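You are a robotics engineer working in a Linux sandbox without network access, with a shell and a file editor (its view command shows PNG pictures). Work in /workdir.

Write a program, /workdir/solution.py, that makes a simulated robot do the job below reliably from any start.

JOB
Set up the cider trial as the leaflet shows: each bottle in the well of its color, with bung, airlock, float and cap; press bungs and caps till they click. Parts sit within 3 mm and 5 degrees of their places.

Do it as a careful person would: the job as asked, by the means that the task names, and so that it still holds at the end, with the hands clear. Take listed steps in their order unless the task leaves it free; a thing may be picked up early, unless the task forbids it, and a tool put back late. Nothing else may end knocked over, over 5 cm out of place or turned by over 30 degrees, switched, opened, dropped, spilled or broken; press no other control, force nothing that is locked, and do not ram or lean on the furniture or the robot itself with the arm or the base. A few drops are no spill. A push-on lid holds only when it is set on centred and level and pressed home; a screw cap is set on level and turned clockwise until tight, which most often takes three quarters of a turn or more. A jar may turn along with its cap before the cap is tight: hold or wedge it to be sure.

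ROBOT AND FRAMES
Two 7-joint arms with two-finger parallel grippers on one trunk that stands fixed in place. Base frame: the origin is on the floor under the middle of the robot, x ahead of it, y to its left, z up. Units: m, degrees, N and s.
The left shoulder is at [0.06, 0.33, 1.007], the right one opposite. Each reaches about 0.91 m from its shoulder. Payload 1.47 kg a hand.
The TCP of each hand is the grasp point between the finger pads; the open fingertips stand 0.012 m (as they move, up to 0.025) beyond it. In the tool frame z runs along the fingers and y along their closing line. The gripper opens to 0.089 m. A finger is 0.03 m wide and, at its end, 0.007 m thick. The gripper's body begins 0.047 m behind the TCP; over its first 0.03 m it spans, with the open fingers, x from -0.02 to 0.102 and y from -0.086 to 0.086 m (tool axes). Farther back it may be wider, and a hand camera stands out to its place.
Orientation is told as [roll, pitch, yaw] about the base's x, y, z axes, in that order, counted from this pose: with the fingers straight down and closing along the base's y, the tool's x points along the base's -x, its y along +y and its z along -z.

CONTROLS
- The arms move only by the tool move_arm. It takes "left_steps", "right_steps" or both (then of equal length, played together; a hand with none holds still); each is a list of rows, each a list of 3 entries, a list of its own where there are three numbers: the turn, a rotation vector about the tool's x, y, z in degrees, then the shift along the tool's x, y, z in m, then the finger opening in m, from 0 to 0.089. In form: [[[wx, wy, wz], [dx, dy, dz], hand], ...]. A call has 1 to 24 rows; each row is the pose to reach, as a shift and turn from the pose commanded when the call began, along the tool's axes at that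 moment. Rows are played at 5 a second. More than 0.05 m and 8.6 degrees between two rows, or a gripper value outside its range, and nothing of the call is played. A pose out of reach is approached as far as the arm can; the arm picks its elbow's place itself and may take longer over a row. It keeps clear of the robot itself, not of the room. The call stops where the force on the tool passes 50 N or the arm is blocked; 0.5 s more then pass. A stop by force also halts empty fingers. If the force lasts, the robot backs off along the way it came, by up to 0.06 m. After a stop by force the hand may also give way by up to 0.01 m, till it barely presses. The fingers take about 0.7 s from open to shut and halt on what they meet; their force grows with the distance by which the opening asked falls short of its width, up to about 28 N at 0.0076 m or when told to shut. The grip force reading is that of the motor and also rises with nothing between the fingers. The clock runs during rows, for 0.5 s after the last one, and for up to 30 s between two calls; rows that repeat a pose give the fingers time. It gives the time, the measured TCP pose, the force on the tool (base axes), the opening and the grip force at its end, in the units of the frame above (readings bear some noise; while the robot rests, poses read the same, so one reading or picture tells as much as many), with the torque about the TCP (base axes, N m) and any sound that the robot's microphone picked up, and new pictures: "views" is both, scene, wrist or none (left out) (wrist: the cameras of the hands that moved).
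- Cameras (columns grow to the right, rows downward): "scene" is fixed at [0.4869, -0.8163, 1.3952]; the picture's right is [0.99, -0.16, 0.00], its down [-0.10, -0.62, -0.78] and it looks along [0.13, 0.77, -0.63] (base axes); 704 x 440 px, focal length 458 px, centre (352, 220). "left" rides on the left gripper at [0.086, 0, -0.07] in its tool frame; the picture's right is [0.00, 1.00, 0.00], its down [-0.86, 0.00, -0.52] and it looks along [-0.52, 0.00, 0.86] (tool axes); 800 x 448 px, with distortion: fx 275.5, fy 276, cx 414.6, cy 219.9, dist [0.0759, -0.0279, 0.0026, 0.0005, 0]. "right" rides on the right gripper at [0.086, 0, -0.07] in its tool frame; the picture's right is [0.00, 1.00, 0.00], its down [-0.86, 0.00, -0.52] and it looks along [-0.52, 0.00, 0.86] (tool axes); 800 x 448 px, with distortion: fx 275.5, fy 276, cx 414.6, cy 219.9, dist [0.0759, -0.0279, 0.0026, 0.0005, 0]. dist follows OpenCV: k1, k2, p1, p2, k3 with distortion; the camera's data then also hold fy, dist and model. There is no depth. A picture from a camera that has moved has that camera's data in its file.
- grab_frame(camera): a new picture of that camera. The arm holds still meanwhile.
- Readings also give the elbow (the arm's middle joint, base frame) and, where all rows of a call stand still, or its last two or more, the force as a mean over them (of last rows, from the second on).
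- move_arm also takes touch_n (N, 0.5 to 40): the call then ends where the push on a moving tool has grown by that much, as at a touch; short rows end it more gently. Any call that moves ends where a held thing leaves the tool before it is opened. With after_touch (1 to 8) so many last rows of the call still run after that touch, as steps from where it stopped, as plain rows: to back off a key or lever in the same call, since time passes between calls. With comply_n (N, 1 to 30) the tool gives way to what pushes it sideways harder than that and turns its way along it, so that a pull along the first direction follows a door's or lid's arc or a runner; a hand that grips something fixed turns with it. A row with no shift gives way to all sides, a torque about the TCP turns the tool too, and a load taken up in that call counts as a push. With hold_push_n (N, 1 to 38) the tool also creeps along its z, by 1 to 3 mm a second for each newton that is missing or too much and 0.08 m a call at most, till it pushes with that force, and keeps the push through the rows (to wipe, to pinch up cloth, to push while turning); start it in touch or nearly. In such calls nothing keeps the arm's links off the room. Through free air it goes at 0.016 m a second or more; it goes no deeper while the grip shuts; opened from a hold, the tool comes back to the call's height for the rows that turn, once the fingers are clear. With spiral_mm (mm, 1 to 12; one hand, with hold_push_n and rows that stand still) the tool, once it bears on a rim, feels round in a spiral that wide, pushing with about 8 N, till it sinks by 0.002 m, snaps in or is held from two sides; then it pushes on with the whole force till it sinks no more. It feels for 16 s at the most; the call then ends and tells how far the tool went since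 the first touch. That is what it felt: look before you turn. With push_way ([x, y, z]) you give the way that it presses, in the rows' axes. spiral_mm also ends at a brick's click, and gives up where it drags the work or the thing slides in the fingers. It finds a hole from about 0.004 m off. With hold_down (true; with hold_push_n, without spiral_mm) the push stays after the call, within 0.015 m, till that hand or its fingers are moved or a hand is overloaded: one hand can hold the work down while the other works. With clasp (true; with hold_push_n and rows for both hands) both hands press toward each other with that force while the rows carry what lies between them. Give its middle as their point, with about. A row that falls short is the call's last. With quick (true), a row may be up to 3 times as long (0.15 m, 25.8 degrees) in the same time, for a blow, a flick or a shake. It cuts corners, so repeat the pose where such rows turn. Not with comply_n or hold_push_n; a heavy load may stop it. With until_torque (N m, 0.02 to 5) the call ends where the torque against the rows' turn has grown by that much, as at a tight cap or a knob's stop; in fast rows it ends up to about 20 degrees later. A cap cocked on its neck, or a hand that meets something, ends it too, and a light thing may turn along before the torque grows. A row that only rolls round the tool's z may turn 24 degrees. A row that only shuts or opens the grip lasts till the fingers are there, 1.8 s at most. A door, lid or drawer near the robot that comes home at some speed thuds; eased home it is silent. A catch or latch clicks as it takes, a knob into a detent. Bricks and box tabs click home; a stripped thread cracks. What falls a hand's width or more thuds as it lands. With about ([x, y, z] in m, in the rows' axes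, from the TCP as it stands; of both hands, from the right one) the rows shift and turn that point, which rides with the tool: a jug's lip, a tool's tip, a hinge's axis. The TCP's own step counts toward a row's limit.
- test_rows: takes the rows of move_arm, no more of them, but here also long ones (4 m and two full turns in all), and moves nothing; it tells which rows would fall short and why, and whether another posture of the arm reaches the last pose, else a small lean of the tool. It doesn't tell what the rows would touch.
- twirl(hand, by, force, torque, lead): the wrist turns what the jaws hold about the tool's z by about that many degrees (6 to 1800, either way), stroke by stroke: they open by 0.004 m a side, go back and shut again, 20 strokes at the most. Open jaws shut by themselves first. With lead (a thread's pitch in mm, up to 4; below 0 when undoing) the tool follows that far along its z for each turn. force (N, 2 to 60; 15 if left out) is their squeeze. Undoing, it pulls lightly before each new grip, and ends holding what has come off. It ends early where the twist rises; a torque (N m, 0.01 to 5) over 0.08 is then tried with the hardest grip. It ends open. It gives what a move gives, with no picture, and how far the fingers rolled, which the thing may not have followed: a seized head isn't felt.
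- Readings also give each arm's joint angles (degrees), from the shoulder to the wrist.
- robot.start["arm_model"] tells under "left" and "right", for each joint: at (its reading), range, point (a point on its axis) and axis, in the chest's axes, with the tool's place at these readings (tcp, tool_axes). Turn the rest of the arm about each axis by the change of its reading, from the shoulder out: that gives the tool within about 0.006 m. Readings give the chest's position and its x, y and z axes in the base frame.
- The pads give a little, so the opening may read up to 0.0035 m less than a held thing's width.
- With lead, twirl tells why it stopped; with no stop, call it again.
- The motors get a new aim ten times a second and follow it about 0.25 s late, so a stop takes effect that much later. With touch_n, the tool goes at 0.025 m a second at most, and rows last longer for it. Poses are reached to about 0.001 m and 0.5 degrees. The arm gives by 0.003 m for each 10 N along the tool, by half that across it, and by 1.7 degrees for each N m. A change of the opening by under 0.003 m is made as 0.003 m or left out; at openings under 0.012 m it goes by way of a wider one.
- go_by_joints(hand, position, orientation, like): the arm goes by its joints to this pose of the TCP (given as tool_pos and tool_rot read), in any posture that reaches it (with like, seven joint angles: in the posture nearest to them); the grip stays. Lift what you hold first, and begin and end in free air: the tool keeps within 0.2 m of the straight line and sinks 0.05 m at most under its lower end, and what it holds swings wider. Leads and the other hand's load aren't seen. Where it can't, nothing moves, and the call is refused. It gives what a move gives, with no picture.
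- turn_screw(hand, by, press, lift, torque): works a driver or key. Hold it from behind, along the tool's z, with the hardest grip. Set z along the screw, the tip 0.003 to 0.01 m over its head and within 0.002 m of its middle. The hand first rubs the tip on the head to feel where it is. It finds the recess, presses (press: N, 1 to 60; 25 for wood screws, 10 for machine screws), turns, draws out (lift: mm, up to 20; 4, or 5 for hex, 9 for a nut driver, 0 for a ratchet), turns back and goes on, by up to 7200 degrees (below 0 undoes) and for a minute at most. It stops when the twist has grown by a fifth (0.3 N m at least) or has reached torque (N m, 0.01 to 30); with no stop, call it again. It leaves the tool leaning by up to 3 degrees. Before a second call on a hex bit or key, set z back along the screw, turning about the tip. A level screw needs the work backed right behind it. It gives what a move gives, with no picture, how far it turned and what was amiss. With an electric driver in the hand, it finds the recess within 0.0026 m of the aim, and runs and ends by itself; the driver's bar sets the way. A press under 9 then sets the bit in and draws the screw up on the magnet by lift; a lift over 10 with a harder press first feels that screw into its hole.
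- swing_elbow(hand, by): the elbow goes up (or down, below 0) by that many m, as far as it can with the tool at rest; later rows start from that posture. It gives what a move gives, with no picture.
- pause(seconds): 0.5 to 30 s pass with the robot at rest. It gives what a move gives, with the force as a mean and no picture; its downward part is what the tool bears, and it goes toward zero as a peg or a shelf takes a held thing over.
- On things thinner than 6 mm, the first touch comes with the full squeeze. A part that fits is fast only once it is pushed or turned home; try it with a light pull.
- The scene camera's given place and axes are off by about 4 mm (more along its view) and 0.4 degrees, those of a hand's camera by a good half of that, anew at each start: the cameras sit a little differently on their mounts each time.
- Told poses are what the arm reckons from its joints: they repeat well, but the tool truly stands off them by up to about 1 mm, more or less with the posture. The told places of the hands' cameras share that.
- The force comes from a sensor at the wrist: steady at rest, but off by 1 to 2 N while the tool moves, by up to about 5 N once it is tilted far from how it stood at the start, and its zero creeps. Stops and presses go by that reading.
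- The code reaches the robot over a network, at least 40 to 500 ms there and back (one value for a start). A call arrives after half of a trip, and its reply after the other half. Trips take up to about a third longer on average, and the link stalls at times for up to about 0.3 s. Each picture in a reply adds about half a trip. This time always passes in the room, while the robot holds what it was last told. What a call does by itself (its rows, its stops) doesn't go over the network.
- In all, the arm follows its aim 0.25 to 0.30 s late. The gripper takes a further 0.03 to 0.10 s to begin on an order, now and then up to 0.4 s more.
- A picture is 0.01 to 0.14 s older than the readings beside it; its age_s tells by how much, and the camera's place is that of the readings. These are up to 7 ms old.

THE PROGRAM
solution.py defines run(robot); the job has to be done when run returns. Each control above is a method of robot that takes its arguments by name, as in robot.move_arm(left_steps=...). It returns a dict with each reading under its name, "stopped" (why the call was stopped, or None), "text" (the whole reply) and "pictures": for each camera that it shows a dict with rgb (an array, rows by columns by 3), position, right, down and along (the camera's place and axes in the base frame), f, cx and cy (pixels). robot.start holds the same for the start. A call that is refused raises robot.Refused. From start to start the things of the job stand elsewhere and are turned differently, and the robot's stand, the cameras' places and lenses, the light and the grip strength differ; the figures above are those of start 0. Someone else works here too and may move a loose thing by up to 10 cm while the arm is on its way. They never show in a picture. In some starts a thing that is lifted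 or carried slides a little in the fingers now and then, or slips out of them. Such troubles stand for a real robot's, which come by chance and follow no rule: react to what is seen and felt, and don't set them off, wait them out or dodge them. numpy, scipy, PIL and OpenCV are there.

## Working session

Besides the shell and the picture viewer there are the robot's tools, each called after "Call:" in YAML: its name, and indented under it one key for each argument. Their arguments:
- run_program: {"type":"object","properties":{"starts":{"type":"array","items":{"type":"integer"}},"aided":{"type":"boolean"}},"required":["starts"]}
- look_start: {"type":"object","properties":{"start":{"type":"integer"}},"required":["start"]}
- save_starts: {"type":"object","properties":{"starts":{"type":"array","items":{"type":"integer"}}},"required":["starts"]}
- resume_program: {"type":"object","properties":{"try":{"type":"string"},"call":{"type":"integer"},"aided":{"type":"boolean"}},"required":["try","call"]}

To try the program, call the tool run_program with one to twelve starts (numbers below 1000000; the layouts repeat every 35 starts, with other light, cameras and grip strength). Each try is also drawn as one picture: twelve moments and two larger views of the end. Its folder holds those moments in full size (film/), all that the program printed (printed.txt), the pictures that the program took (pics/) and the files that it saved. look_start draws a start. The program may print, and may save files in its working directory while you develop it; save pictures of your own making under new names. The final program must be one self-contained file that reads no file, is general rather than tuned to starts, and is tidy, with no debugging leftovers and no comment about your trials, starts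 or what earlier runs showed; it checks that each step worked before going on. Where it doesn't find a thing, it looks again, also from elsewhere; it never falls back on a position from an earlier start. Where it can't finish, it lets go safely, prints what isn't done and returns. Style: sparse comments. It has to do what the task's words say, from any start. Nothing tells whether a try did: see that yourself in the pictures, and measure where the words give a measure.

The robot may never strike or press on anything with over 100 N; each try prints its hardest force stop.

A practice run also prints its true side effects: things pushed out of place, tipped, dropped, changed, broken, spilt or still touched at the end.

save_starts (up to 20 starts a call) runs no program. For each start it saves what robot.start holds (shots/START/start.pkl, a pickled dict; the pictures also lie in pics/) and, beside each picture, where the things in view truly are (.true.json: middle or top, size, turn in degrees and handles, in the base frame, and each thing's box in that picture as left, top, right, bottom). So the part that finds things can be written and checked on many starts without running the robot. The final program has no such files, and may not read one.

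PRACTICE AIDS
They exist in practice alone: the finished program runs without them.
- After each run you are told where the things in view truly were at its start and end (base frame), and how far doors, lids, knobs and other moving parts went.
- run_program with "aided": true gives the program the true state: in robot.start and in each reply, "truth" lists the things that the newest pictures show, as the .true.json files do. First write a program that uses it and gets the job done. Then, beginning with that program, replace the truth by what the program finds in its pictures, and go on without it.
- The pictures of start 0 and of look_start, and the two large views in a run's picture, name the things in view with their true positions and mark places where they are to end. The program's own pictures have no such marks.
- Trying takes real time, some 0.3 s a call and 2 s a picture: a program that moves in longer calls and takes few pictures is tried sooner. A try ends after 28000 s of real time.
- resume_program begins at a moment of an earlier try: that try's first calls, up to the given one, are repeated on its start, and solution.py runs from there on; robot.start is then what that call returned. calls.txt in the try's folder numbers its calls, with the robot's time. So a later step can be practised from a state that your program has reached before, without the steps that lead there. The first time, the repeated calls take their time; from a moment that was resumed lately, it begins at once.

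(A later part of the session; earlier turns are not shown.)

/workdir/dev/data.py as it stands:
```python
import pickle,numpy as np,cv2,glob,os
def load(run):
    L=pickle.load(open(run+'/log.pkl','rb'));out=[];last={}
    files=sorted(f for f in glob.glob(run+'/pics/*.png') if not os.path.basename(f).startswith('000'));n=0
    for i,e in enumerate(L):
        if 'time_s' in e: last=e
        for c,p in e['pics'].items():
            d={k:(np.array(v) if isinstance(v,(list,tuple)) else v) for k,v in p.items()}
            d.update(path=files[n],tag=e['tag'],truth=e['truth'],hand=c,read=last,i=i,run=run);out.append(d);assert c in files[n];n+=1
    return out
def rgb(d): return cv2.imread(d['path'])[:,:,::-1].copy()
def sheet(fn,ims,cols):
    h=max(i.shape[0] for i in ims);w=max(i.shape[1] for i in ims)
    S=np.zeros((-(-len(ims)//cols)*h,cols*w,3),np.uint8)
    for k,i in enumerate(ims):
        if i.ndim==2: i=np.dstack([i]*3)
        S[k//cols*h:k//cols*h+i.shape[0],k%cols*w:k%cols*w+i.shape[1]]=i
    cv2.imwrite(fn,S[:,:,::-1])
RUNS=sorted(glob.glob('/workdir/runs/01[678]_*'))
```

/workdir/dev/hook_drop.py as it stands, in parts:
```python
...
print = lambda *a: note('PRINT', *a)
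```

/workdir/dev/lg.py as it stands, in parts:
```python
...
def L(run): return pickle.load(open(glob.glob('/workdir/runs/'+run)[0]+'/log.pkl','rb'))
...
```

```bash
cd /workdir/dev; sed -n 420,790p m2.py; cat build.sh hook_drop.py wrap.py ev.sh
```

```text
        """Looks for a part that has moved or fallen, close by at first and then all over the table."""
        kind, views, tried = part.kind, [], []
        start = np.r_[np.clip(self.active.tcp[0], 0.62, 0.8), self.active.tcp[1], self.table]
        sweep = box([0.6, 0.8], np.arange(-0.6, 0.61, 0.2), [self.table])
        ground = self.ground(without=self.known())
        possible = (widen(np.uint8(self.floors[0] | self.floors[1]), 0.02) > 0) & (ground < self.table + 0.05)
        if kind in (AIRLOCK, FLOAT):
            possible &= np.abs(ground - self.block[2]) > 1e-5
        for point in [start + [0, -0.07, 0], start + [0, 0.07, 0], *sorted(sweep, key=lambda p: apart(p, start))]:
            views = views[-3:] + [self.look_past(point, 0.32)]
            if len(views) < 2:
                continue
            raised = ground + (0.05 if kind is BOTTLE else 0.013)
            places = [(part.middle, part.bottom())] * (not tried)
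            places += [(place, ground[cells(place)])
                       for _, place in spots(views, kind.name, min(kind.width / 2, 0.015), [raised], 4, possible)]
            guesses = [identify(kind, views, *place) for place in places
                       if all(apart(place[0], other) > 0.02 for other in tried)]
            for guess, score in sorted(guesses, key=lambda g: -g[1])[:2]:
                if score > 0.35 and all(apart(guess.middle, other) > 0.01 for other in tried):
                    found, score = self.examine(guess)
                    if score > 0.5:
                        part.move(found)
                        return self.loose.append(part)
                    tried.append(guess.middle)
        raise Trouble("it was not found")

    def examine(self, guess):
        """Tells from three close pictures how a part lies."""
        top = guess.summit()
        azimuth = self.nearest_hand(top).radial(top)
        views = [self.look_past(top + reach * heading(azimuth + off), 0.17)
                 for off, reach in ((180, 0.08), (75, 0.09), (-75, 0.09))]
        return identify(guess.kind, views, guess.middle, guess.bottom())

    # Planning

    def grasps(self, hand, part, ground):
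        """The grasps that this hand can reach and has room for, best first, as (cost, grasp)."""
        radial, bottom = hand.radial(part.middle), part.bottom()
        ground = np.where(ground < bottom + 0.005, np.minimum(ground, bottom), ground)
        if standing(part):
            ways = itertools.product(radial + np.arange(-105, 106, 15), (30, 35, 40, 45, 20 if part.axis[2] > 0 else 60))
        else:
            ways = [(bearing(part.axis), tilt) for tilt in (-30, -25, -15)]
            ways += itertools.product(bearing(part.axis) + np.arange(0, 360, 90), (30, 45, 15, 0))
        found = []
        for azimuth, tilt in ways:
            grasp = Grasp(part, azimuth, tilt)
            if (hand.reaches(grasp.tcp, grasp.tool, 0.08)
                    and overlap(ground, hand_points(grasp.gap), grasp.tcp, grasp.tool) < 0):
                cost = abs(wrap(azimuth - radial)) / 60 + abs(tilt - 30) / 60 + (grasp.width != part.kind.width)
                cost += 1.5 * sum(abs(wrap(azimuth - before)) < 25 for before in self.failed)
                found.append((cost, grasp))
        return sorted(found, key=lambda f: f[0])

    def delivery(self, hand, held, site, ground):
        """The azimuth from which the hand can set what it holds into the site, or None."""
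        kind, tilt = held.kind, hold_tilt(held, np.eye(3))
        for off in (0, 15, -15, 30, -30, 45, -45, 60, -60):
            azimuth = hand.radial(site.mouth) + off
            tool = aim(azimuth, tilt)
            tcp = site.seat() + (kind.height - min(kind.sink, 0.026)) * UP - tool @ held.top
            if hand.reaches(tcp, tool, 0.05) and overlap(ground, hand_points(kind.width + 0.022), tcp, tool) < 0:
                return azimuth
        return None

    def direct_plan(self, part, site, near, around):
        """The best (cost, hand, grasp) that takes the part straight to the site, or None."""
        plans = []
        for hand in self.hands:
            for cost, grasp in self.grasps(hand, part, near):
                if mountable(part, grasp.tool) and self.delivery(hand, grasp.held(part), site, around) is not None:
                    plans.append((cost + 0.05 * (hand is not self.active), hand, grasp))
                    break
        return min(plans, key=lambda plan: plan[0], default=None)

    def free_spots(self, part):
        """Places on the table or a board, well back from the edges, where a part can be set down."""
        ground = self.ground(without=[part])
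        room = np.max([depth_inside(floor & (ground < self.table + height + 0.004))
                       for floor, height in zip(self.floors, (0, BOARD))], axis=0)
        score = (room > 0.048) * (np.abs(GRID[..., 1]) < 0.5) * (1 + 10 * np.minimum(room, 0.08) - GRID[..., 0])
        return [place + ground[cells(place)] * UP for _, place in peaks(score * (GRID[..., 0] < 0.76), GRID, 0.06, 14)]

    def setting(self, held, spot, tool):
        """Where the TCP is when the held part, or else a fingertip, meets the floor at the spot."""
        part = carried(held, np.zeros(3), tool)
        return spot - part.middle * [1, 1, 0] - min(part.bottom(), fingers_lowest(tool, part.kind.width) - 0.002) * UP

    def plan(self, part, site):
        """(hand, grasp, None) to mount the part now, or (hand, grasp, (spot, tool)) to set it down better first."""
        near, around = self.ground(0.003, [part]), self.ground(0.003, [part] + site.parts)
        direct = self.direct_plan(part, site, near, around)
        if direct:
            return direct[1], direct[2], None
        options, spots_free = [], self.free_spots(part)
        for hand in self.hands:
            for cost, grasp in self.grasps(hand, part, near)[:12]:
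                held = grasp.held(part)
                for spot, off, tilt in itertools.product(spots_free, range(-105, 106, 35), {grasp.tilt, -30}):
                    tool = aim(hand.radial(spot) + off, tilt)
                    rise = (tool @ held.axis)[2]
                    if tilt == grasp.tilt or (part.axis[2] < -0.8 and abs(rise) < 0.2):
                        tcp = self.setting(held, spot, tool)
                        if hand.reaches(tcp, tool, 0.08):
                            total = cost + abs(off) / 120 + 2 * apart(spot, part.middle) + 0.5 * (tilt == grasp.tilt)
                            options.append((total, hand, grasp, held, spot, tool, tcp))
        fallback, outcomes = None, {}
        for _, hand, grasp, held, spot, tool, tcp in sorted(options, key=lambda option: option[0]):
            if overlap(near, hand_points(grasp.gap), tcp, tool) < 0:
                rest = resting(part.kind, spot, tool @ held.axis, spot[2])
                key = (*spot, *rest.axis.round(1))
                if key not in outcomes:
                    outcomes[key] = self.direct_plan(rest, site, near, around)
                if outcomes[key]:
                    return hand, grasp, (spot, tool)
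                if not fallback and apart(spot, part.middle) > 0.05:
                    fallback = hand, grasp, (spot, tool)
        if not fallback:
            raise Trouble("no hand can get at it")
        return fallback

    # Handling

    def refine(self, part, views, allowed):
        """Measures a part anew; it has to be about where it was."""
        upright = part.axis[2] > 0.995
        sights, swing = (part.kind.close, 0.001) if upright else (part.kind.fallen, 0.03 if standing(part) else 0.1)
        pose, quality = measure(part, views[-1:], sights, 0.012, 0.001, swing)
        if quality < 0.5:
            raise Trouble("it is not where it was")
        moved = apart(pose.middle, part.middle) > allowed
        part.move(pose if moved else measure(pose, views, sights, 0, 0.003, swing)[0])
        return not moved

    def pick(self, hand, part, grasp):
        """Takes the part. False if it turned out to stand a little elsewhere."""
        views = [self.overlook(hand, part.summit())]
        if not self.refine(part, views, 0.009):
            return False
        grasp = Grasp(part, grasp.azimuth, grasp.tilt)
        above = part.summit()[2] + 0.01 - grasp.tcp[2] - fingers_lowest(grasp.tool, grasp.width)
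        hand.gap = grasp.gap
        self.travel(hand, grasp.tcp + above * UP, grasp.tool)
        for rest in (above, 0):
            views.append(hand.look())
            if not self.refine(part, views, 0.004):
                return False
            grasp = Grasp(part, grasp.azimuth, grasp.tilt)
            path = [(grasp.tcp + above * UP, grasp.tool), (grasp.tcp, grasp.tool)]
            if rest and not hand.follow(path, 0.006, touch_n=8):
                self.failed.append(grasp.azimuth)
                raise Trouble("a finger met something")
        grasp.tcp, grasp.tool = views[-1].tcp, views[-1].tool
        hand.set_gap(0.0)
        hand.width = float(hand.read("finger_gap"))
        if not -(0.01 if part.kind is BUNG else 0.004) < hand.width - grasp.width < 0.004:
            self.failed.append(grasp.azimuth)
            hand.let_go(grasp.gap)
            raise Trouble("the fingers did not close on it")
        hand.load = grasp.held(part)
        self.loose.remove(part)
        return True

    def put_down(self, hand, part, spot, tool):
        tcp = self.setting(hand.load, spot, tool)
        self.travel(hand, tcp + 0.02 * UP, tool)
        hand.go(tcp - 0.008 * UP, 0.003, touch_n=4)
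        self.release(hand, part, resting(part.kind, spot, tool @ hand.load.axis, spot[2]))
        self.loose.append(part)

    def release(self, hand, part, pose):
        part.move(pose)
        hand.let_go(min(max(hand.width, part.kind.width) + 0.022, OPEN))
        hand.shift((part.summit()[2] + 0.015 - hand.tcp[2] - fingers_lowest(hand.tool, hand.gap)) * UP, 0.01)

    def sight_seat(self, site, view):
        """Measures the opening that the held part is to enter. False if the block has been moved."""
        if site.parts:
            base = site.base()
            pose, quality = measure(base, [view], base.kind.close, 0.006, 0.0005)
            if quality > 0.6:
                base.move(pose)
                return True
        else:
            block, quality = fit_block([view], self.block, 0.006, [0.003, 0.003, 0.001, 0.01])
            if quality > 0.5:
                self.move_block(block)
                return True
        block, quality = find_block([view], self.block[2])
        before = site.mouth
        if quality > 0.45:
            self.move_block(block)
        elif not site.parts:
            raise Trouble("the block is not where it was")
        return apart(site.mouth, before) < 0.004

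    def sight_load(self, hand, view):
        """Measures how the part sits in the fingers now. False if it has turned in them."""
        before = carried(hand.load, view.tcp, view.tool)
        now, quality = measure_held(before, view)
        turned = quality > 0.6 and angle(now.axis, before.axis) > 2.5
        if quality > 0.6:
            axis = now.axis if turned else before.axis
            hand.load = Part(now.kind, (now.top - view.tcp) @ view.tool, unit(axis @ view.tool * [1, 0, 1]))
        return not turned

    def line_up(self, hand, site):
        """Holds the part upright just short of the site, sights both and gives the TCP at which they meet."""
        kind = hand.load.kind
        for _ in range(4):
            azimuth = self.delivery(hand, hand.load, site, self.ground(0.003, site.parts))
            if azimuth is None:
                raise Trouble("it cannot be set in as it is held")
            tilt = hold_tilt(hand.load, np.eye(3))
            tool, back = aim(azimuth, tilt), (0.055 + 0.002 * max(tilt - 45, 0)) * heading(azimuth)
            self.travel(hand, site.seat() + (kind.height + 0.02) * UP - back - tool @ hand.load.top, tool)
            view = hand.look()
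            if self.sight_load(hand, view) & self.sight_seat(site, view):
                break
        return site.seat() - hand.tool @ (hand.load.top - kind.height * hand.load.axis)

    def insert(self, hand, part, site):
        kind = part.kind
        depth, force, enough = {BOTTLE: (0.032, 14, 0.02), BUNG: (0.019, 11, 0.006), AIRLOCK: (0.027, 5, 0.014),
                                FLOAT: (0.019, 5, 0.014), CAP: (0.011, 5, 0.003)}[kind]
        for nudge in ((0, 0), (0, 0), (0.002, 0), (-0.002, 0), (0, 0.002), (0, -0.002)):
            entry, tool = self.line_up(hand, site) + np.r_[nudge, 0], hand.tool
            hand.glide([(entry + 0.018 * UP, tool), (entry + 0.005 * UP, tool)], 0.012, 0.0006)
            hand.go(entry - depth * UP - 0.002 * (kind is BUNG) * heading(hand.radial(entry)), 0.002, touch_n=force)
            if (entry - hand.measured()[0])[2] > enough:
                return self.release(hand, part, site.home(kind))
            hand.glide([(entry + 0.015 * UP, tool)], 0.008)
        raise Trouble("it does not go in")

    def seated(self, part, site):
        """Looks whether the part stands in its seat. If it is there at all, it counts as found."""
        kind, home = part.kind, site.home(part.kind)
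        hand = max(self.hands, key=lambda h: (self.pressing(h, home.top, 0) is not None, h is self.active))
        across = np.cross(UP, heading(hand.radial(home.top)))
        views = [self.overlook(hand, home.top + side * across, 0.15) for side in (-0.025, 0.025)]
        pose, quality = measure(home, views, kind.seated, 0.004, 0.004)
        rise = (pose.top - home.top)[2]
        good = quality > 0.55 and apart(pose.top, home.top) < 0.004 and -0.005 < rise < (0.012 if kind is BUNG else 0.005)
        if kind is FLOAT:
            good = good and plain(pose, views)
        if good:
            part.move(pose if kind in (BUNG, CAP) else Part(kind, np.r_[pose.top[:2], home.top[2]]))
        else:
            pose, quality = max((measure(Part(kind, home.top + share * kind.sink * UP), views, kind.fallen, 0.012, 0.005, 0.15)
                                 for share in (0.3, 0.8)), key=lambda f: f[1])
            if quality * filled(pose, views) ** 0.5 < 0.6:
                return False
            part.move(pose)
        self.loose.append(part)
        return good

    def pressing(self, hand, point, off):
        """The pose in which the shut fingertips touch the point, or None if it is out of reach."""
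        for tilt in (30, 35, 40, 45):
            tool = aim(hand.radial(point) + off, tilt)
            tcp = point - tool @ PRESSING_EDGE
            if hand.reaches(tcp, tool, 0.05):
                return tcp, tool
        return None

    def press(self, part, site):
        """Presses a bung or cap home, from other sides too if need be. True once it has clicked."""
        hand = self.active
        for off, ahead in ((0, 0), (60, 0), (-60, 0), (0, 0.005), (0, -0.005)):
            pose = self.pressing(hand, part.top + ahead * heading(hand.radial(part.top)), off)
            if pose:
                hand.gap = 0.0
                self.travel(hand, pose[0] + 0.025 * UP, pose[1])
                hand.glide([(pose[0] + 0.003 * UP, pose[1])], 0.015, 0.001)
                hand.push(24 if part.kind is BUNG else 8)
                hand.glide([(pose[0] + 0.015 * UP, pose[1])], 0.01)
                if hand.clicked:
                    part.move(Part(part.kind, np.r_[part.top[:2], site.home(part.kind).top[2]]))
                    return True
        return False

    def recover(self, part):
        """Leaves the hand empty and clear after trouble."""
        hand = self.active
        if part in self.loose:
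            self.loose.remove(part)
        hand.go(hand.tcp + 0.04 * UP)
        if hand.load:
            tilt = np.clip(hold_tilt(hand.load, np.eye(3)), -30, 70) if hand.load.kind is BOTTLE else 30
            places = [(spot, aim(hand.radial(spot), tilt)) for spot in self.free_spots(part)]
            spot, tool = min(places, key=lambda place: apart(place[0], hand.tcp)
                             + 1 - hand.reaches(self.setting(hand.load, *place), place[1], 0.05))
            self.put_down(hand, part, spot, tool)

    def mount(self, part, site):
        """Sets one part into a site, whatever happens to it on the way."""
        self.failed, trouble = [], None
        for hand in self.hands:
            hand.clicked = False
        for _ in range(16):
            try:
                if trouble:
                    self.recover(part)
                    trouble = None
                if part not in self.loose and apart(self.active.tcp, site.mouth) < 0.09 and self.seated(part, site):
                    if part.kind not in (BUNG, CAP) or self.press(part, site):
                        self.loose.remove(part)
                        return site.parts.append(part)
                if part not in self.loose:
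                    self.search(part)
                hand, grasp, stop = self.plan(part, site)
                if not self.pick(hand, part, grasp):
                    continue
                if stop:
                    self.put_down(hand, part, *stop)
                else:
                    self.insert(hand, part, site)
            except Trouble as error:
                trouble = str(error)
                print(f"The {part.kind.name}: {trouble}.")
        self.recover(part)
        raise Trouble(trouble or "it does not stay in its seat")

    def choose(self, kind, site):
        """The part for this site: the bottle of its colour, or else the one that is easiest to bring."""
        parts = [part for part in self.loose if part.kind is kind]
        if kind is BOTTLE:
            sites = [site] + [other for other in self.sites if other is not site and not other.parts]
            parts += [Part(kind, site.mouth) for _ in sites[len(parts):]]
            return max(itertools.permutations(parts), key=lambda order: sum(
                unit(part.colour + 1e-9) @ unit(other.colour) for part, other in zip(order, sites)))[0]

        def cost(part):
            plan = self.direct_plan(part, site, self.ground(0.003, [part]), self.ground(0.003, [part] + site.parts))
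            return (plan[0] if plan else 10) + part.top[0]

        return min(parts, key=cost, default=Part(kind, site.mouth))

    def work(self):
        self.survey()
        for level, kind in enumerate(KINDS):
            supply = np.mean([part.top for part in self.loose if part.kind is kind] or [self.block[:3]], axis=0)
            for site in sorted(self.sites, key=lambda site: -apart(site.mouth, supply)):
                if len(site.parts) == level:
                    try:
                        self.mount(self.choose(kind, site), site)
                    except Trouble as trouble:
                        if self.active.load:
                            raise
                        print(f"Not done: one {kind.name} and what goes on top of it, as {trouble}.")

    def finish(self):
        """Lowers whatever is still held till it touches, lets go and takes the hand away."""
        hand = self.active
        if hand.load:
            with contextlib.suppress(Trouble):
                hand.go(np.r_[hand.tcp[:2], self.table], 0.005, touch_n=4)
            hand.let_go(hand.width + 0.022)
        self.park(hand)


def run(robot):
    job = Job(robot)
    for step in (job.work, job.finish):
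        try:
            step()
        except Trouble as trouble:
            print(f"Not done: the rest of the job, as {trouble}.")
#!/bin/bash
# build.sh [dev [hook.py]] -> /workdir/solution.py
cd /workdir/dev
cat v2.py v3.py m2.py > core.py
if [ "$1" = dev ]; then cat core.py wrap.py $2 > ../solution.py; else cp core.py ../solution.py; fi
python -m pyflakes ../solution.py 2>/dev/null; python -c "import ast;ast.parse(open('/workdir/solution.py').read())"
import random
P_DROP = {'bottle': 0.0, 'bung': .3, 'airlock': .35, 'float': .35, 'cap': .35}
DROP = {'rng': None, 'left': None}
_mount = Job.mount
def mount(s, part, site):
    if DROP['rng'] is None: DROP['rng'] = random.Random(int(s.robot.start['left_tool_pos'][0] * 1e4) + SEED)
    DROP['left'] = DROP['rng'].random() if DROP['rng'].random() < P_DROP[part.kind.name] else None
    return _mount(s, part, site)
Job.mount = mount
_follow = Hand.follow
def follow(s, poses, speed, rest=2, **o):
    if s.load and DROP['left'] is not None and len(poses) > 8:
        k = 2 + int(min(DROP['left'] * 1.15, 1) * (len(poses) - 2)); DROP['left'] = None
        _follow(s, poses[:k], speed, 0)
        load, s.load = s.load, None; note('   DROP', load.kind.name, s.tcp.round(3))
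        s.gap = s.width + .02; s.play([(s.tcp, s.tool)] * 3); s.gap = 0.; s.play([(s.tcp, s.tool)] * 3)
        raise Trouble('dropped')
    return _follow(s, poses, speed, rest, **o)
Hand.follow = follow
SEED = 0
print = lambda *a: note('PRINT', *a)


# ---- dev harness
import pickle, builtins, time, traceback
np.set_printoptions(suppress=True, precision=4, linewidth=220)
OUT = open('out.txt', 'w'); LOG = []; STATE = {'tag': '', 't': 0, 'truth': None}
def note(*a): builtins.print('%6.1f' % STATE['t'], *a, file=OUT, flush=True)
def print(*a): note('PRINT', *a); builtins.print(*a)
class Spy:
    def __init__(s, r): s.r = r; s.start = r.start; s.Refused = r.Refused
    def __getattr__(s, k):
        f = getattr(s.r, k)
        def g(**kw):
            r = f(**kw)
            e = {a: b for a, b in r.items() if a not in ('pictures', 'text')}; e['call'] = k; e['tag'] = STATE['tag']
            e['pics'] = {c: {a: b for a, b in p.items() if a != 'rgb'} for c, p in r['pictures'].items()}
            e.setdefault('truth', None); STATE['t'] = r.get('time_s', STATE['t']); STATE['truth'] = e['truth'] or STATE['truth']
            if r.get('heard'): note('   heard', r['heard'])
            if r.get('stopped'): note('   stopped', r['stopped'][:90])
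            LOG.append(e); return r
        return g
def brief(x):
    if isinstance(x, Part): return '%s%s%s' % (x.kind.name, x.top.round(4), '' if x.axis[2] > .9999 else x.axis.round(2))
    if isinstance(x, Hand): return x.name
    if isinstance(x, Grasp): return 'G(%.0f,%.0f,w%.0f)' % (x.azimuth, x.tilt, x.width * 1000)
    if isinstance(x, (tuple, list)): return '(' + ' '.join(brief(y) for y in x) + ')'
    if isinstance(x, np.ndarray): return str(x.round(3)) if x.ndim == 1 else 'R(%.0f,%.0f)' % (azimuth_of(x), np.degrees(np.arctan2(x[2, 0], -x[2, 2]))) if x.shape == (3, 3) else ''
    if isinstance(x, float): return '%.3f' % x
    if isinstance(x, Site): return 'site%s' % x.mouth[:2].round(3)
    if isinstance(x, (View, Job)): return ''
    return x.name if isinstance(x, Kind) else str(x)
DEPTH = [0]
def traced(name, f, tagged=True):
    def g(*a, **k):
        old = STATE['tag']
        if tagged: STATE['tag'] = name + ' ' + ' '.join(x.kind.name for x in a if isinstance(x, Part)); note(' ' * DEPTH[0] + '>' + name, '#%d' % len(LOG), *map(brief, a))
        DEPTH[0] += 1; t0 = time.process_time()
        try:
            r = f(*a, **k)
            if r is not None and (tagged or not old.startswith(('survey', 'search', 'examine')) or name == 'identify'): note(' ' * DEPTH[0] + '=' + name, brief(r), *(['cpu %.0fs' % (time.process_time() - t0)] if time.process_time() - t0 > 3 else []))
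            return r
        finally: STATE['tag'] = old; DEPTH[0] -= 1
    return g
for n in ('survey', 'mount', 'search', 'examine', 'plan', 'pick', 'put_down', 'insert', 'seated', 'press', 'recover'): setattr(Job, n, traced(n, getattr(Job, n)))
for n in ('measure', 'measure_held', 'identify'): globals()[n] = traced(n, globals()[n], False)
_release = Job.release
def release(s, hand, part, pose):
    note('    release at', hand.measured()[0], 'F', hand.read('contact_force'), 'part z %.4f' % carried(hand.load, *hand.measured()).top[2]); return _release(s, hand, part, pose)
Job.release = release
#HOOKS
def run(robot, _run=run):
    global JOB
    try: _run(Spy(robot))
    except Exception: note(traceback.format_exc()); raise
    finally:
        pickle.dump(LOG, open('log.pkl', 'wb'))
_adjust = Hand.adjust
def adjust(s, *a):
    r = _adjust(s, *a); STATE.setdefault('cal', {})[s.name] = (s.mount, s.gains); pickle.dump(STATE['cal'], open('cal.pkl', 'wb')); return r
Hand.adjust = adjust
#!/bin/bash
# ev.sh RUN : compact event list
for r in /workdir/runs/$1; do echo "== $(basename $r)"; grep "DROP\|PRINT\|=examine\|heard thud\|passed its\|=plan.*R(\|Error" $r/out.txt | sed 's/PRINT The //; s/  */ /g' | cut -c1-${3:-110} | head -${2:-22}; done
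```

```bash
cd /workdir/dev; cat ev2.py lg.py t16.py; ./ev.sh '023_start9' 60 150; ./ev.sh '023_start13' 60 150
```

```text
import pickle,glob,os,numpy as np,cv2
from core import *
from data import load,rgb,sheet
np.set_printoptions(suppress=True,precision=3,linewidth=220)
def runs(p): return sorted(glob.glob('/workdir/runs/'+p))
_C={}
def view(d):
    r=d['run']
    if r not in _C: _C[r]=pickle.load(open(r+'/cal.pkl','rb')) if os.path.exists(r+'/cal.pkl') else {h:pickle.load(open('/workdir/dev/cal.pkl','rb'))[r,h] for h in('left','right')}
    c=d['hand'];e=d['read'];p=dict(d);p['rgb']=rgb(d)
    return View(p,np.array(e[c+'_tool_pos']),Rotation.from_euler('xyz',e[c+'_tool_rot'],degrees=True).as_matrix()@FLIP,e[c+'_finger_gap'],*_C[r][c])
def top(o): return np.array([*o['centre'][:2],o['foot_top_z'][1]])
NAME={'bottle':'bottle','bung':'rubber bung','airlock':'airlock','float':'airlock float','cap':'dust cap','block':'block'}
KD={k.name:k for k in KINDS}
def things(d,kind): return [t for t in d['truth'] if t['name'].endswith(NAME[kind])]
def closest(d,kind,p): return min(things(d,kind),key=lambda t:np.linalg.norm(np.array(t['centre'])[:len(p)]-p))
def crop(v,p,w=50,s=4,marks=()):
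    u=v.project(p).round().astype(int);im=cv2.getRectSubPix(np.clip(v.lens['rgb']*1.,0,255).astype(np.uint8),(2*w+1,2*w+1),(float(u[0]),float(u[1])))
    im=cv2.resize(im,None,fx=s,fy=s,interpolation=cv2.INTER_CUBIC)
    for P in marks:
        for q in (v.project(P)-u+w+.5)*s-.5: cv2.circle(im,(int(round(q[0])),int(round(q[1]))),1,(255,0,255),-1)
    return im
import pickle,sys,numpy as np,glob
from core import *
np.set_printoptions(suppress=True,precision=4,linewidth=220)
def L(run): return pickle.load(open(glob.glob('/workdir/runs/'+run)[0]+'/log.pkl','rb'))
NAME={'bottle':'bottle','bung':'rubber bung','airlock':'airlock','float':'airlock float','cap':'dust cap','block':'block'}
def show(run,a,b,h,kind=None):
    G=L(run);sh=np.array([.06,.33 if h=='left' else -.33,1.007])
    for i in range(a,b):
        e=G[i]
        if 'time_s' not in e: continue
        p=np.array(e[h+'_tool_pos']);R=Rotation.from_euler('xyz',e[h+'_tool_rot'],degrees=True).as_matrix()@FLIP
        x,y,z=(p-sh)@R-[0,0,.247];s=''
        if kind and e['truth']:
            T=[t for t in e['truth'] if t['name'].endswith(NAME[kind])]
            if T: t=min(T,key=lambda t:np.linalg.norm(p-t['centre']));s='%s %d'%(t['centre'],t['tilt'])
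        print(i,e['time_s'],p,'az%.0f t%.0f'%(azimuth_of(R),np.degrees(np.arctan2(R[2,0],-R[2,2]))),'sl%.0f'%(1000*(.6488-np.hypot(z,np.hypot(x,y)-.076))),'F',np.round(e[h+'_contact_force'],1),'g',e[h+'_finger_gap'],np.int32(e[h+'_joint angles']),s,(e['stopped'] or '')[10:50],[k for k in e if 'short' in k or 'reach' in k] or '')
if __name__=='__main__': show(sys.argv[1],int(sys.argv[2]),int(sys.argv[3]),*sys.argv[4:])
from ev2 import *
import core
class R: start={'chest position':[0,0,1.007],**{h+k:v for h in('left','right') for k,v in(('_tool_pos',[.5,0,1]),('_tool_rot',[0,0,0]))}}
def job(r):
    D=load(r);V=[view(d) for d in D if d['tag'].startswith(('over','survey'))];J=Job(R);ok=J.take_stock(V);J.map_table(V);return J,D,ok
if __name__=='__main__':
  O=[]
  for r in runs('021*')+runs('018*')[:10]:
    J,D,ok=job(r);g=J.ground();im=cv2.applyColorMap(np.uint8(np.clip(np.sqrt(np.maximum(g-J.table,0)/.3)*255,0,255)),cv2.COLORMAP_TURBO)[:,:,::-1].copy()
    im[J.floors[0]&(g<J.table+.002)]=(200,200,200)
    J.loose=[p for p in J.loose if p.kind not in(BOTTLE,)]
    for s in J.free_spots(None): cv2.circle(im,tuple(int(c) for c in cells(s)[::-1]),3,(255,0,0),-1)
    O.append(im[::-1,::-1]);print(ok,end=' ')
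  sheet('/workdir/pics/a.png',O,3)
== 023_start9
 195.1 DROP bung [ 0.642 -0.05 0.936]
 196.8 heard thud, thud
 198.7 heard thud, thud
 198.7 bung: dropped.
 324.3 bung: it was not found.
 391.0 bung: the arm did not get through.
 486.5 bung: it was not found.
 568.6 bung: the arm did not get through.
 662.5 bung: it was not found.
 758.8 bung: it was not found.
 855.0 bung: it was not found.
 951.7 bung: it was not found.
1049.9 bung: it was not found.
1147.6 bung: it was not found.
1247.8 bung: it was not found.
1346.4 bung: it was not found.
1445.2 bung: it was not found.
1541.3 bung: it was not found.
1609.4 =examine (bung[0.5189 0.5741 0.76 ][0.03 0.94 0.34] 0.066)
1658.5 bung: it was not found.
1661.2 PRINT Not done: one bung and what goes on top of it, as it was not found.
1680.0 DROP bung [0.68 0.216 0.803]
1683.6 bung: dropped.
1703.4 =examine (bung[0.6862 0.1845 0.7621][ 0.11 -0.9 0.42] 0.941)
1703.4 =plan (left G(-83,30,w36) ([0.657 0.288 0.747] R(-4,30)))
1806.2 DROP bung [0.736 0.181 0.806]
1809.8 bung: dropped.
1829.6 =examine (bung[0.7363 0.1799 0.7681] 0.872)
1890.1 airlock: the arm did not get through.
1901.3 airlock: the arm did not get through.
1938.0 =examine (airlock[0.9463 0.2108 0.7686][-0.97 0.02 0.23] 0.111)
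1981.9 =examine (airlock[ 0.6928 -0.109 0.7469][-0.48 0.87 -0.04] 0.089)
2002.5 =examine (airlock[0.9316 0.1595 0.74 ][ 0.01 0.01 -1. ] 0.192)
2029.3 =examine (airlock[ 0.5915 -0.2885 0.7795][-0.01 -0. -1. ] 0.895)
2029.3 =plan (left G(-49,60,w33) ([ 0.591 -0.009 0.739] R(-103,-30)))
2071.5 stopped stopped in row 4 (left hand): the force on the tool passed its limit at 56 N (the readings
2071.5 airlock: the arm did not get through.
2088.2 =plan (left G(-33,30,w33) ([ 0.585 -0.069 0.739] R(-37,30)))
2092.4 airlock: it is not where it was.
2123.1 =examine (airlock[ 0.5954 -0.1102 0.8299] 0.924)
2205.1 airlock: it does not go in.
2220.3 airlock: it is not where it was.
2251.9 =examine (airlock[0.7844 0.1635 0.7563][ 0.93 0.36 -0.02] 0.868)
2251.9 airlock: no hand can get at it.
2278.1 =examine (airlock[0.7841 0.1636 0.7565][ 0.93 0.36 -0.01] 0.866)
2278.1 airlock: no hand can get at it.
2302.9 =examine (airlock[0.7842 0.1636 0.7565][ 0.93 0.36 -0.02] 0.846)
2302.9 airlock: no hand can get at it.
2328.6 =examine (airlock[0.7843 0.1634 0.7561][ 0.93 0.36 -0.02] 0.832)
2328.6 airlock: no hand can get at it.
2354.3 =examine (airlock[0.7843 0.1635 0.7564][ 0.93 0.36 -0.02] 0.858)
2354.3 airlock: no hand can get at it.
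2379.7 =examine (airlock[0.7843 0.1635 0.7567][ 0.93 0.36 -0.02] 0.899)
2379.7 airlock: no hand can get at it.
2405.7 =examine (airlock[0.7842 0.1636 0.7561][ 0.93 0.36 -0.02] 0.861)
2405.7 airlock: no hand can get at it.
2431.0 =examine (airlock[0.7843 0.1635 0.7564][ 0.93 0.36 -0.02] 0.892)
2431.0 airlock: no hand can get at it.
2456.6 =examine (airlock[0.7843 0.1634 0.7563][ 0.93 0.36 -0.02] 0.858)
2456.6 airlock: no hand can get at it.
== 023_start13
 263.1 DROP bung [0.68 0.015 0.94 ]
 264.6 heard thud
 266.4 bung: dropped.
 376.6 bung: it was not found.
 458.6 bung: it was not found.
 540.1 bung: it was not found.
 624.0 bung: it was not found.
 707.2 bung: it was not found.
 791.0 bung: it was not found.
 876.6 bung: it was not found.
 962.6 bung: it was not found.
1044.5 bung: it was not found.
1130.0 bung: it was not found.
1212.2 bung: it was not found.
1296.0 bung: it was not found.
1379.0 bung: it was not found.
1460.0 =examine (bung[0.9093 0.5965 0.766 ][-0.02 -0.91 0.42] 0.052)
1490.1 bung: it was not found.
1572.5 bung: it was not found.
1575.0 PRINT Not done: one bung and what goes on top of it, as it was not found.
1631.6 airlock: the arm did not get through.
1642.7 airlock: the arm did not get through.
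1676.9 =examine (airlock[1.0215 0.2012 0.7553][ 1. -0.07 -0.05] 0.067)
1720.6 =examine (airlock[ 0.7652 -0.1357 0.7596][-0.14 0.99 0.05] 0.191)
1743.0 =examine (airlock[ 1.0256 -0.293 0.7601][0.99 0.08 0.08] 0.175)
1760.0 =examine (airlock[ 0.5867 -0.3006 0.7774][-0.01 -0.01 -1. ] 0.868)
1760.0 =plan (left G(-50,60,w33) ([0.597 0.054 0.74 ] R(-97,-30)))
1797.7 airlock: the arm did not get through.
1816.4 =plan (left G(-27,30,w33) ([ 0.603 -0.006 0.74 ] R(-32,30)))
1820.3 airlock: it is not where it was.
1837.8 =examine (airlock[0.6082 0.0465 0.8295] 0.853)
1878.5 airlock: it is not where it was.
1895.9 =examine (airlock[ 0.6437 -0.1306 0.8295] 0.777)
1908.2 DROP airlock [ 0.667 -0.147 0.968]
1909.7 heard thud
1911.5 airlock: dropped.
1933.7 =examine (airlock[ 0.6813 -0.1431 0.8244] 0.463)
1943.5 =examine (airlock[ 1.0259 -0.2926 0.7598][0.99 0.08 0.08] 0.175)
1959.9 =examine (airlock[ 0.6259 -0.0428 0.828 ] 0.703)
1993.9 float: it is not where it was.
2012.3 =examine (float[ 0.5882 -0.1761 0.7888] 0.587)
2050.3 float: it is not where it was.
2069.6 =examine (float[ 0.5789 -0.0878 0.7893] 0.658)
2083.1 DROP float [ 0.683 -0.155 1.028]
2084.6 heard thud
2086.4 heard thud, thud
2086.4 float: dropped.
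2121.9 =examine (float[0.5689 0.0009 0.7891] 0.755)
2200.3 cap: it is not where it was.
2233.6 =examine (cap[ 0.5034 -0.0075 0.7606] 0.757)
2291.4 cap: it is not where it was.
2310.4 =examine (cap[ 0.5152 -0.096 0.7605] 0.655)
```

```bash
cd /workdir/dev; awk '$1>1570 && $1<1660' ../runs/023_start13/out.txt | cut -c1-200; echo; awk '$1>1870 && $1<1905' ../runs/023_start9/out.txt | cut -c1-200; cat data.py
```

```text
1572.5    =identify (bung[0.6771 0.2189 0.7694][-0.38 -0.82  0.42] 0.000)
1572.5    =identify (bung[0.9067 0.7065 0.7617][ 0.83 -0.4   0.39] 0.169)
1572.5 PRINT The bung: it was not found.
1572.5  >recover #688  bung[0.6887 0.2407 0.7768]
1575.0 PRINT Not done: one bung and what goes on top of it, as it was not found.
1575.0 >mount #689  bung[0.779  0.2446 0.7753] site[0.715 0.03 ]
1575.0  >plan #689  bung[0.779  0.2446 0.7753] site[0.715 0.03 ]
1575.0   =plan (left G(-7,30,w36) None)
1575.0  >pick #689  left bung[0.779  0.2446 0.7753] G(-7,30,w36)
1583.0    =measure (bung[0.7787 0.2445 0.7763] 1.000)
1583.0    =measure (bung[0.7788 0.2445 0.7792] 1.000)
1585.0    =measure (bung[0.7792 0.2447 0.7787] 1.000)
1585.0    =measure (bung[0.7788 0.2446 0.7774] 1.000)
1587.4    =measure (bung[0.779  0.2448 0.777 ] 1.000)
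1587.4    =measure (bung[0.7788 0.2447 0.7767] 0.996)
1589.5   =pick True
1589.5  >insert #698  left bung[0.7788 0.2447 0.7767] site[0.715 0.03 ]
1597.0    =measure_held (bung[0.6656 0.0529 0.9274] 1.000)
1597.0    =measure (bottle[0.716  0.0306 0.8838] 1.000)
1603.9     release at [0.7142 0.0306 0.9213] F [-2.7 -1.6  5.8] part z 0.8993
1607.8  >seated #705  bung[0.716  0.0306 0.8958] site[0.715 0.03 ]
1611.6    =measure (bung[0.7144 0.0305 0.9019] 0.951)
1611.6   =seated True
1611.6  >press #709  bung[0.7144 0.0305 0.9019] site[0.715 0.03 ]
1623.2    heard snap
1628.1   =press True
1628.1 >mount #720  airlock[ 0.5868 -0.2989  0.8294] site[0.715 0.03 ]
1628.1  >plan #720  airlock[ 0.5868 -0.2989  0.8294] site[0.715 0.03 ]
1628.1   =plan (left G(-50,30,w33) None)
1628.1  >pick #720  left airlock[ 0.5868 -0.2989  0.8294] G(-50,30,w33)
1631.6 PRINT The airlock: the arm did not get through.
1631.6  >recover #721  airlock[ 0.5868 -0.2989  0.8294]
1632.8  >search #722  airlock[ 0.5868 -0.2989  0.8294]
1642.7 PRINT The airlock: the arm did not get through.
1642.7  >recover #724  airlock[ 0.5868 -0.2989  0.8294]
1644.4  >search #725  airlock[ 0.5868 -0.2989  0.8294]
1650.4    =identify (airlock[ 0.5868 -0.2989  0.8294] 0.000)
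1650.4    =identify (airlock[0.9342 0.091  0.7526][ 0.99  0.1  -0.11] 0.300)
1650.4    =identify (airlock[0.7929 0.2758 0.7644][-0.01  1.   -0.02] 0.160)
1650.4    =identify (airlock[0.7894 0.3356 0.7663][ 0.01 -1.    0.07] 0.218)
1650.4    =identify (airlock[0.7637 0.3671 0.7511][ 0.92 -0.16 -0.37] 0.120)
1654.6    =identify (airlock[ 0.5868 -0.2989  0.8294] 0.000)
1654.6    =identify (airlock[0.8835 0.1161 0.7619][-0.31  0.94  0.16] 0.274)
1654.6    =identify (airlock[0.7943 0.2747 0.7623][ 0.01  1.   -0.06] 0.126)
1654.6    =identify (airlock[0.6971 0.3629 0.7464][-0.93 -0.07 -0.37] 0.110)
1654.6    =identify (airlock[0.7904 0.3348 0.7646][ 0.03 -1.    0.05] 0.166)
1659.5    =identify (airlock[ 0.5868 -0.2989  0.8294] 0.000)
1659.5    =identify (airlock[0.8835 0.1161 0.7619][-0.31  0.94  0.16] 0.274)
1659.5    =identify (airlock[0.7946 0.2744 0.7616][ 0.02  1.   -0.08] 0.118)
1659.5    =identify (airlock[0.7903 0.3347 0.7645][ 0.03 -1.    0.06] 0.157)
1659.5    =identify (airlock[0.7497 0.3653 0.7492][ 1.    0.02 -0.06] 0.162)

1879.2    heard snap
1884.6   =press True
1884.6 >mount #752  airlock[ 0.5907 -0.2886  0.8281] site[0.745 0.071]
1884.6  >plan #752  airlock[ 0.5907 -0.2886  0.8281] site[0.745 0.071]
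1884.6   =plan (left G(-49,30,w33) None)
1884.6  >pick #752  left airlock[ 0.5907 -0.2886  0.8281] G(-49,30,w33)
1890.1 PRINT The airlock: the arm did not get through.
1890.1  >recover #754  airlock[ 0.5907 -0.2886  0.8281]
1891.2  >search #755  airlock[ 0.5907 -0.2886  0.8281]
1901.3 PRINT The airlock: the arm did not get through.
1901.3  >recover #757  airlock[ 0.5907 -0.2886  0.8281]
1903.3  >search #758  airlock[ 0.5907 -0.2886  0.8281]
import pickle,numpy as np,cv2,glob,os
def load(run):
    L=pickle.load(open(run+'/log.pkl','rb'));out=[];last={}
    files=sorted(f for f in glob.glob(run+'/pics/*.png') if not os.path.basename(f).startswith('000'));n=0
    for i,e in enumerate(L):
        if 'time_s' in e: last=e
        for c,p in e['pics'].items():
            d={k:(np.array(v) if isinstance(v,(list,tuple)) else v) for k,v in p.items()}
            d.update(path=files[n],tag=e['tag'],truth=e['truth'],hand=c,read=last,i=i,run=run);out.append(d);assert c in files[n];n+=1
    return out
def rgb(d): return cv2.imread(d['path'])[:,:,::-1].copy()
def sheet(fn,ims,cols):
    h=max(i.shape[0] for i in ims);w=max(i.shape[1] for i in ims)
    S=np.zeros((-(-len(ims)//cols)*h,cols*w,3),np.uint8)
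    for k,i in enumerate(ims):
        if i.ndim==2: i=np.dstack([i]*3)
        S[k//cols*h:k//cols*h+i.shape[0],k%cols*w:k%cols*w+i.shape[1]]=i
    cv2.imwrite(fn,S[:,:,::-1])
RUNS=sorted(glob.glob('/workdir/runs/01[678]_*'))
```

View /workdir/runs/023_start13/film.png

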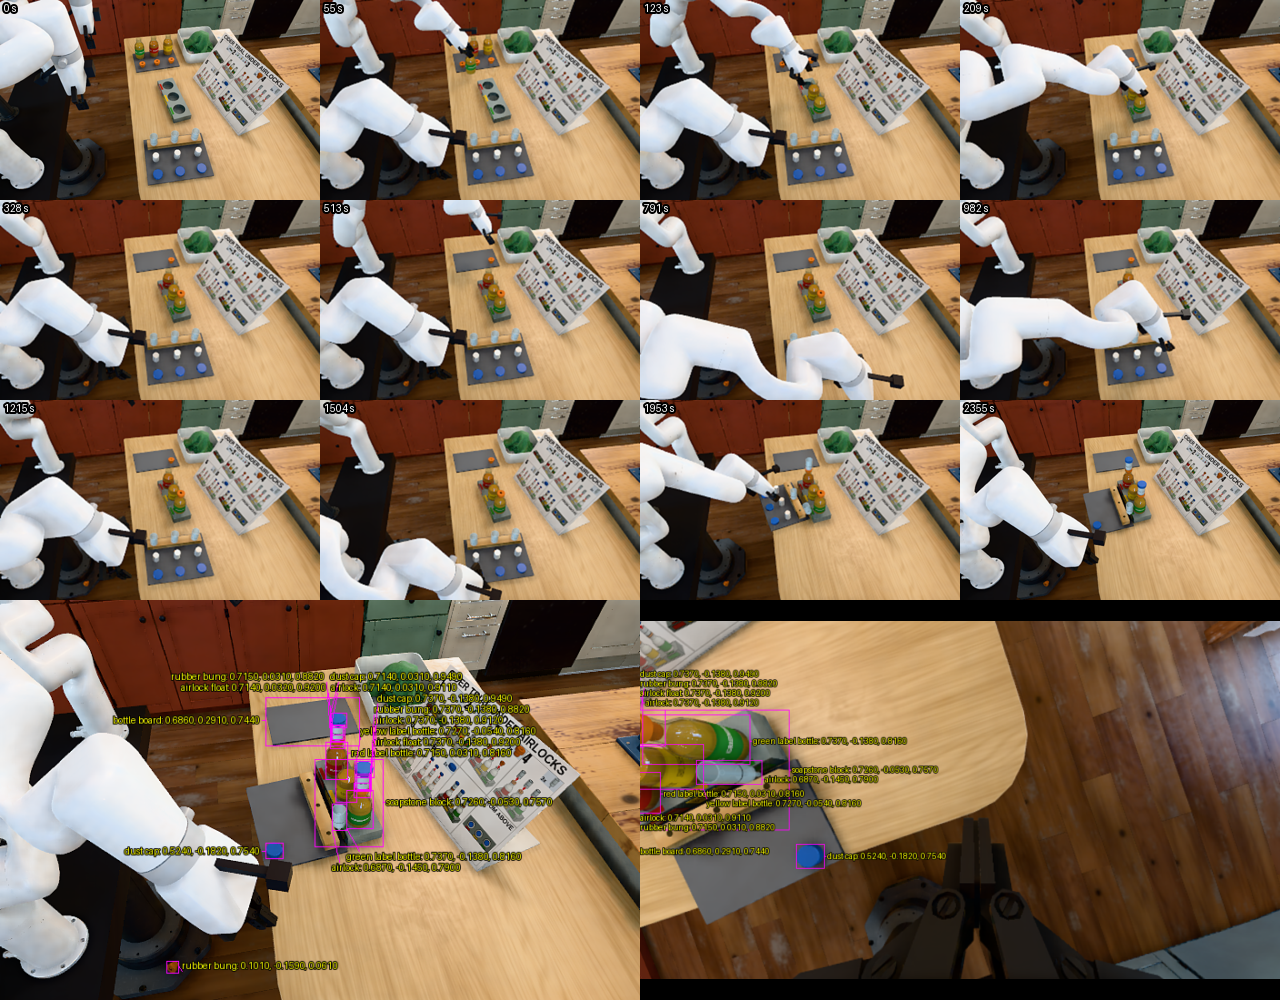

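```bash
cd /workdir/dev; python lg.py 023_start13 717 726 left; python lg.py 023_start13 719 721 right;  python - <<'E'
from lg import *
G=L('023_start13')
print({k:v for k,v in G[720].items() if k not in('truth','pics')})
E
grep -n "did not get" ../runs/023_start4/out.txt; grep -B6 "did not get" ../runs/023_start4/out.txt | cut -c1-150 | head -50
```

```text
717 1624.6 [0.7147 0.0301 0.9234] az-25 t32 sl116 F [ 0.1 -1.  17.1] g 0.0 [ 163  -47 -124   88  -60   38   34]   
718 1625.9 [0.7152 0.0302 0.923 ] az-25 t32 sl116 F [-0.5 -0.8 21.3] g 0.0 [ 163  -47 -124   88  -60   38   34]   
719 1628.1 [0.7153 0.0298 0.9451] az-24 t30 sl105 F [-1.  -1.1 -0.9] g 0.0 [ 163  -47 -121   85  -57   43   31]   
720 1631.6 [ 0.6178 -0.1575  0.9141] az-40 t30 sl91 F [-1.2 -1.7 -1.6] g 0.0889 [175 -79 -87  78 -97  69  37]   ['left hand out of reach, approached as far as the arm can']
721 1632.8 [ 0.6196 -0.1552  0.9277] az-40 t30 sl89 F [-1.3 -1.1 -1.4] g 0.0889 [175 -78 -87  78 -96  70  36]   ['left hand out of reach, approached as far as the arm can']
722 1638.3 [0.5451 0.237  0.9922] az-4 t30 sl304 F [-0.6 -0.7 -1.4] g 0.0889 [106 -75 -64 132 -88  82  60]   
723 1642.7 [0.4989 0.4823 1.0318] az19 t30 sl309 F [ 0.8 -0.6 -0.9] g 0.0889 [ 77 -83 -55 133 -84  91  51]   
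724 1644.4 [0.499  0.4823 1.0723] az19 t30 sl283 F [ 0.1 -0.4 -1.2] g 0.0889 [ 79 -80 -50 127 -80  94  50]   
725 1647.2 [0.5811 0.4066 0.9569] az9 t30 sl288 F [ 0.  -0.7 -0.9] g 0.0889 [ 92 -83 -70 128 -95  82  51]   
719 1628.1 [ 0.5001 -0.4795  1.0608] az-19 t30 sl290 F [ 0.3 -0.2  0.3] g 0.0889 [-132   44  127  132  -52   55   37]   
720 1631.6 [ 0.5001 -0.4795  1.0608] az-19 t30 sl290 F [ 0.2 -0.3  0.2] g 0.0889 [-132   44  127  132  -52   55   37]   ['left hand out of reach, approached as far as the arm can']
{'stopped': None, 'time_s': 1631.6, 'left_tool_pos': [0.6178, -0.1575, 0.9141], 'left_tool_rot': [0.1, 29.9, 139.6], 'left_contact_force': [-1.2, -1.7, -1.6], 'left_torque': [0.13, -0.21, 0.18], 'left_finger_gap': 0.0889, 'left_grasp_force': 0.0, 'left_joint angles': [175.5, -79.9, -87.8, 78.8, -97.9, 69.6, 37.0], 'left_elbow': [0.351, 0.2999, 1.061], 'left hand out of reach, approached as far as the arm can': 'row 13 (row 13: joint 1 at its end (1 is at the shoulder); short by 0.013 m and 1.0 degrees)', 'right_tool_pos': [0.5001, -0.4795, 1.0608], 'right_tool_rot': [0.2, 30.0, 161.2], 'right_contact_force': [0.2, -0.3, 0.2], 'right_torque': [0.05, 0.05, -0.02], 'right_finger_gap': 0.0889, 'right_grasp_force': 0.0, 'right_joint angles': [-132.3, 44.1, 127.7, 132.4, -52.0, 55.1, 37.3], 'right_elbow': [-0.0311, -0.4918, 1.2401], "left joints allow a turn about the tool's z of": [210.0, -130.0], 'chest position': [-0.0, -0.0002, 1.007], 'chest axes': [[1.0, 0.0, 0.0], [0.0, 1.0, 0.0001], [0.0, -0.0001, 1.0]], 'call': 'move_arm', 'tag': 'pick airlock'}
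268: 625.6 PRINT The float: the arm did not get through.
271: 631.1 PRINT The float: the arm did not get through.
343: 780.8 PRINT The cap: the arm did not get through.
346: 786.3 PRINT The cap: the arm did not get through.
 609.4    =measure (float[ 0.595  -0.3458  0.79  ] 0.976)
 609.4    =measure (float[ 0.5949 -0.3459  0.7897] 1.000)
 611.2   =pick True
 611.2  >insert #330  right float[ 0.5949 -0.3459  0.7897] site[0.746 0.083]
 623.9    =measure_held (float[0.6978 0.0553 1.0109] 0.901)
 623.9    =measure (airlock[0.7452 0.0827 0.9503] 0.873)
 625.6 PRINT The float: the arm did not get through.
 625.6  >recover #335  float[ 0.5949 -0.3459  0.7897]
 626.4   >put_down #336  right float[ 0.5949 -0.3459  0.7897] [0.6   0.075 0.739] R(37,30)
 631.1 PRINT The float: the arm did not get through.
--
 761.5    =measure (cap[ 0.595  -0.412   0.7602] 0.982)
 761.5    =measure (cap[ 0.5949 -0.4119  0.7601] 0.993)
 763.3   =pick True
 763.3  >insert #411  right cap[ 0.5949 -0.4119  0.7601] site[0.746 0.083]
 777.4    =measure_held (cap[0.6988 0.0543 0.9789] 0.925)
 777.4    =measure (airlock[0.7453 0.0824 0.9506] 0.863)
 780.8 PRINT The cap: the arm did not get through.
 780.8  >recover #418  cap[ 0.5949 -0.4119  0.7601]
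 781.6   >put_down #419  right cap[ 0.5949 -0.4119  0.7601] [0.6   0.075 0.739] R(37,30)
 786.3 PRINT The cap: the arm did not get through.
```

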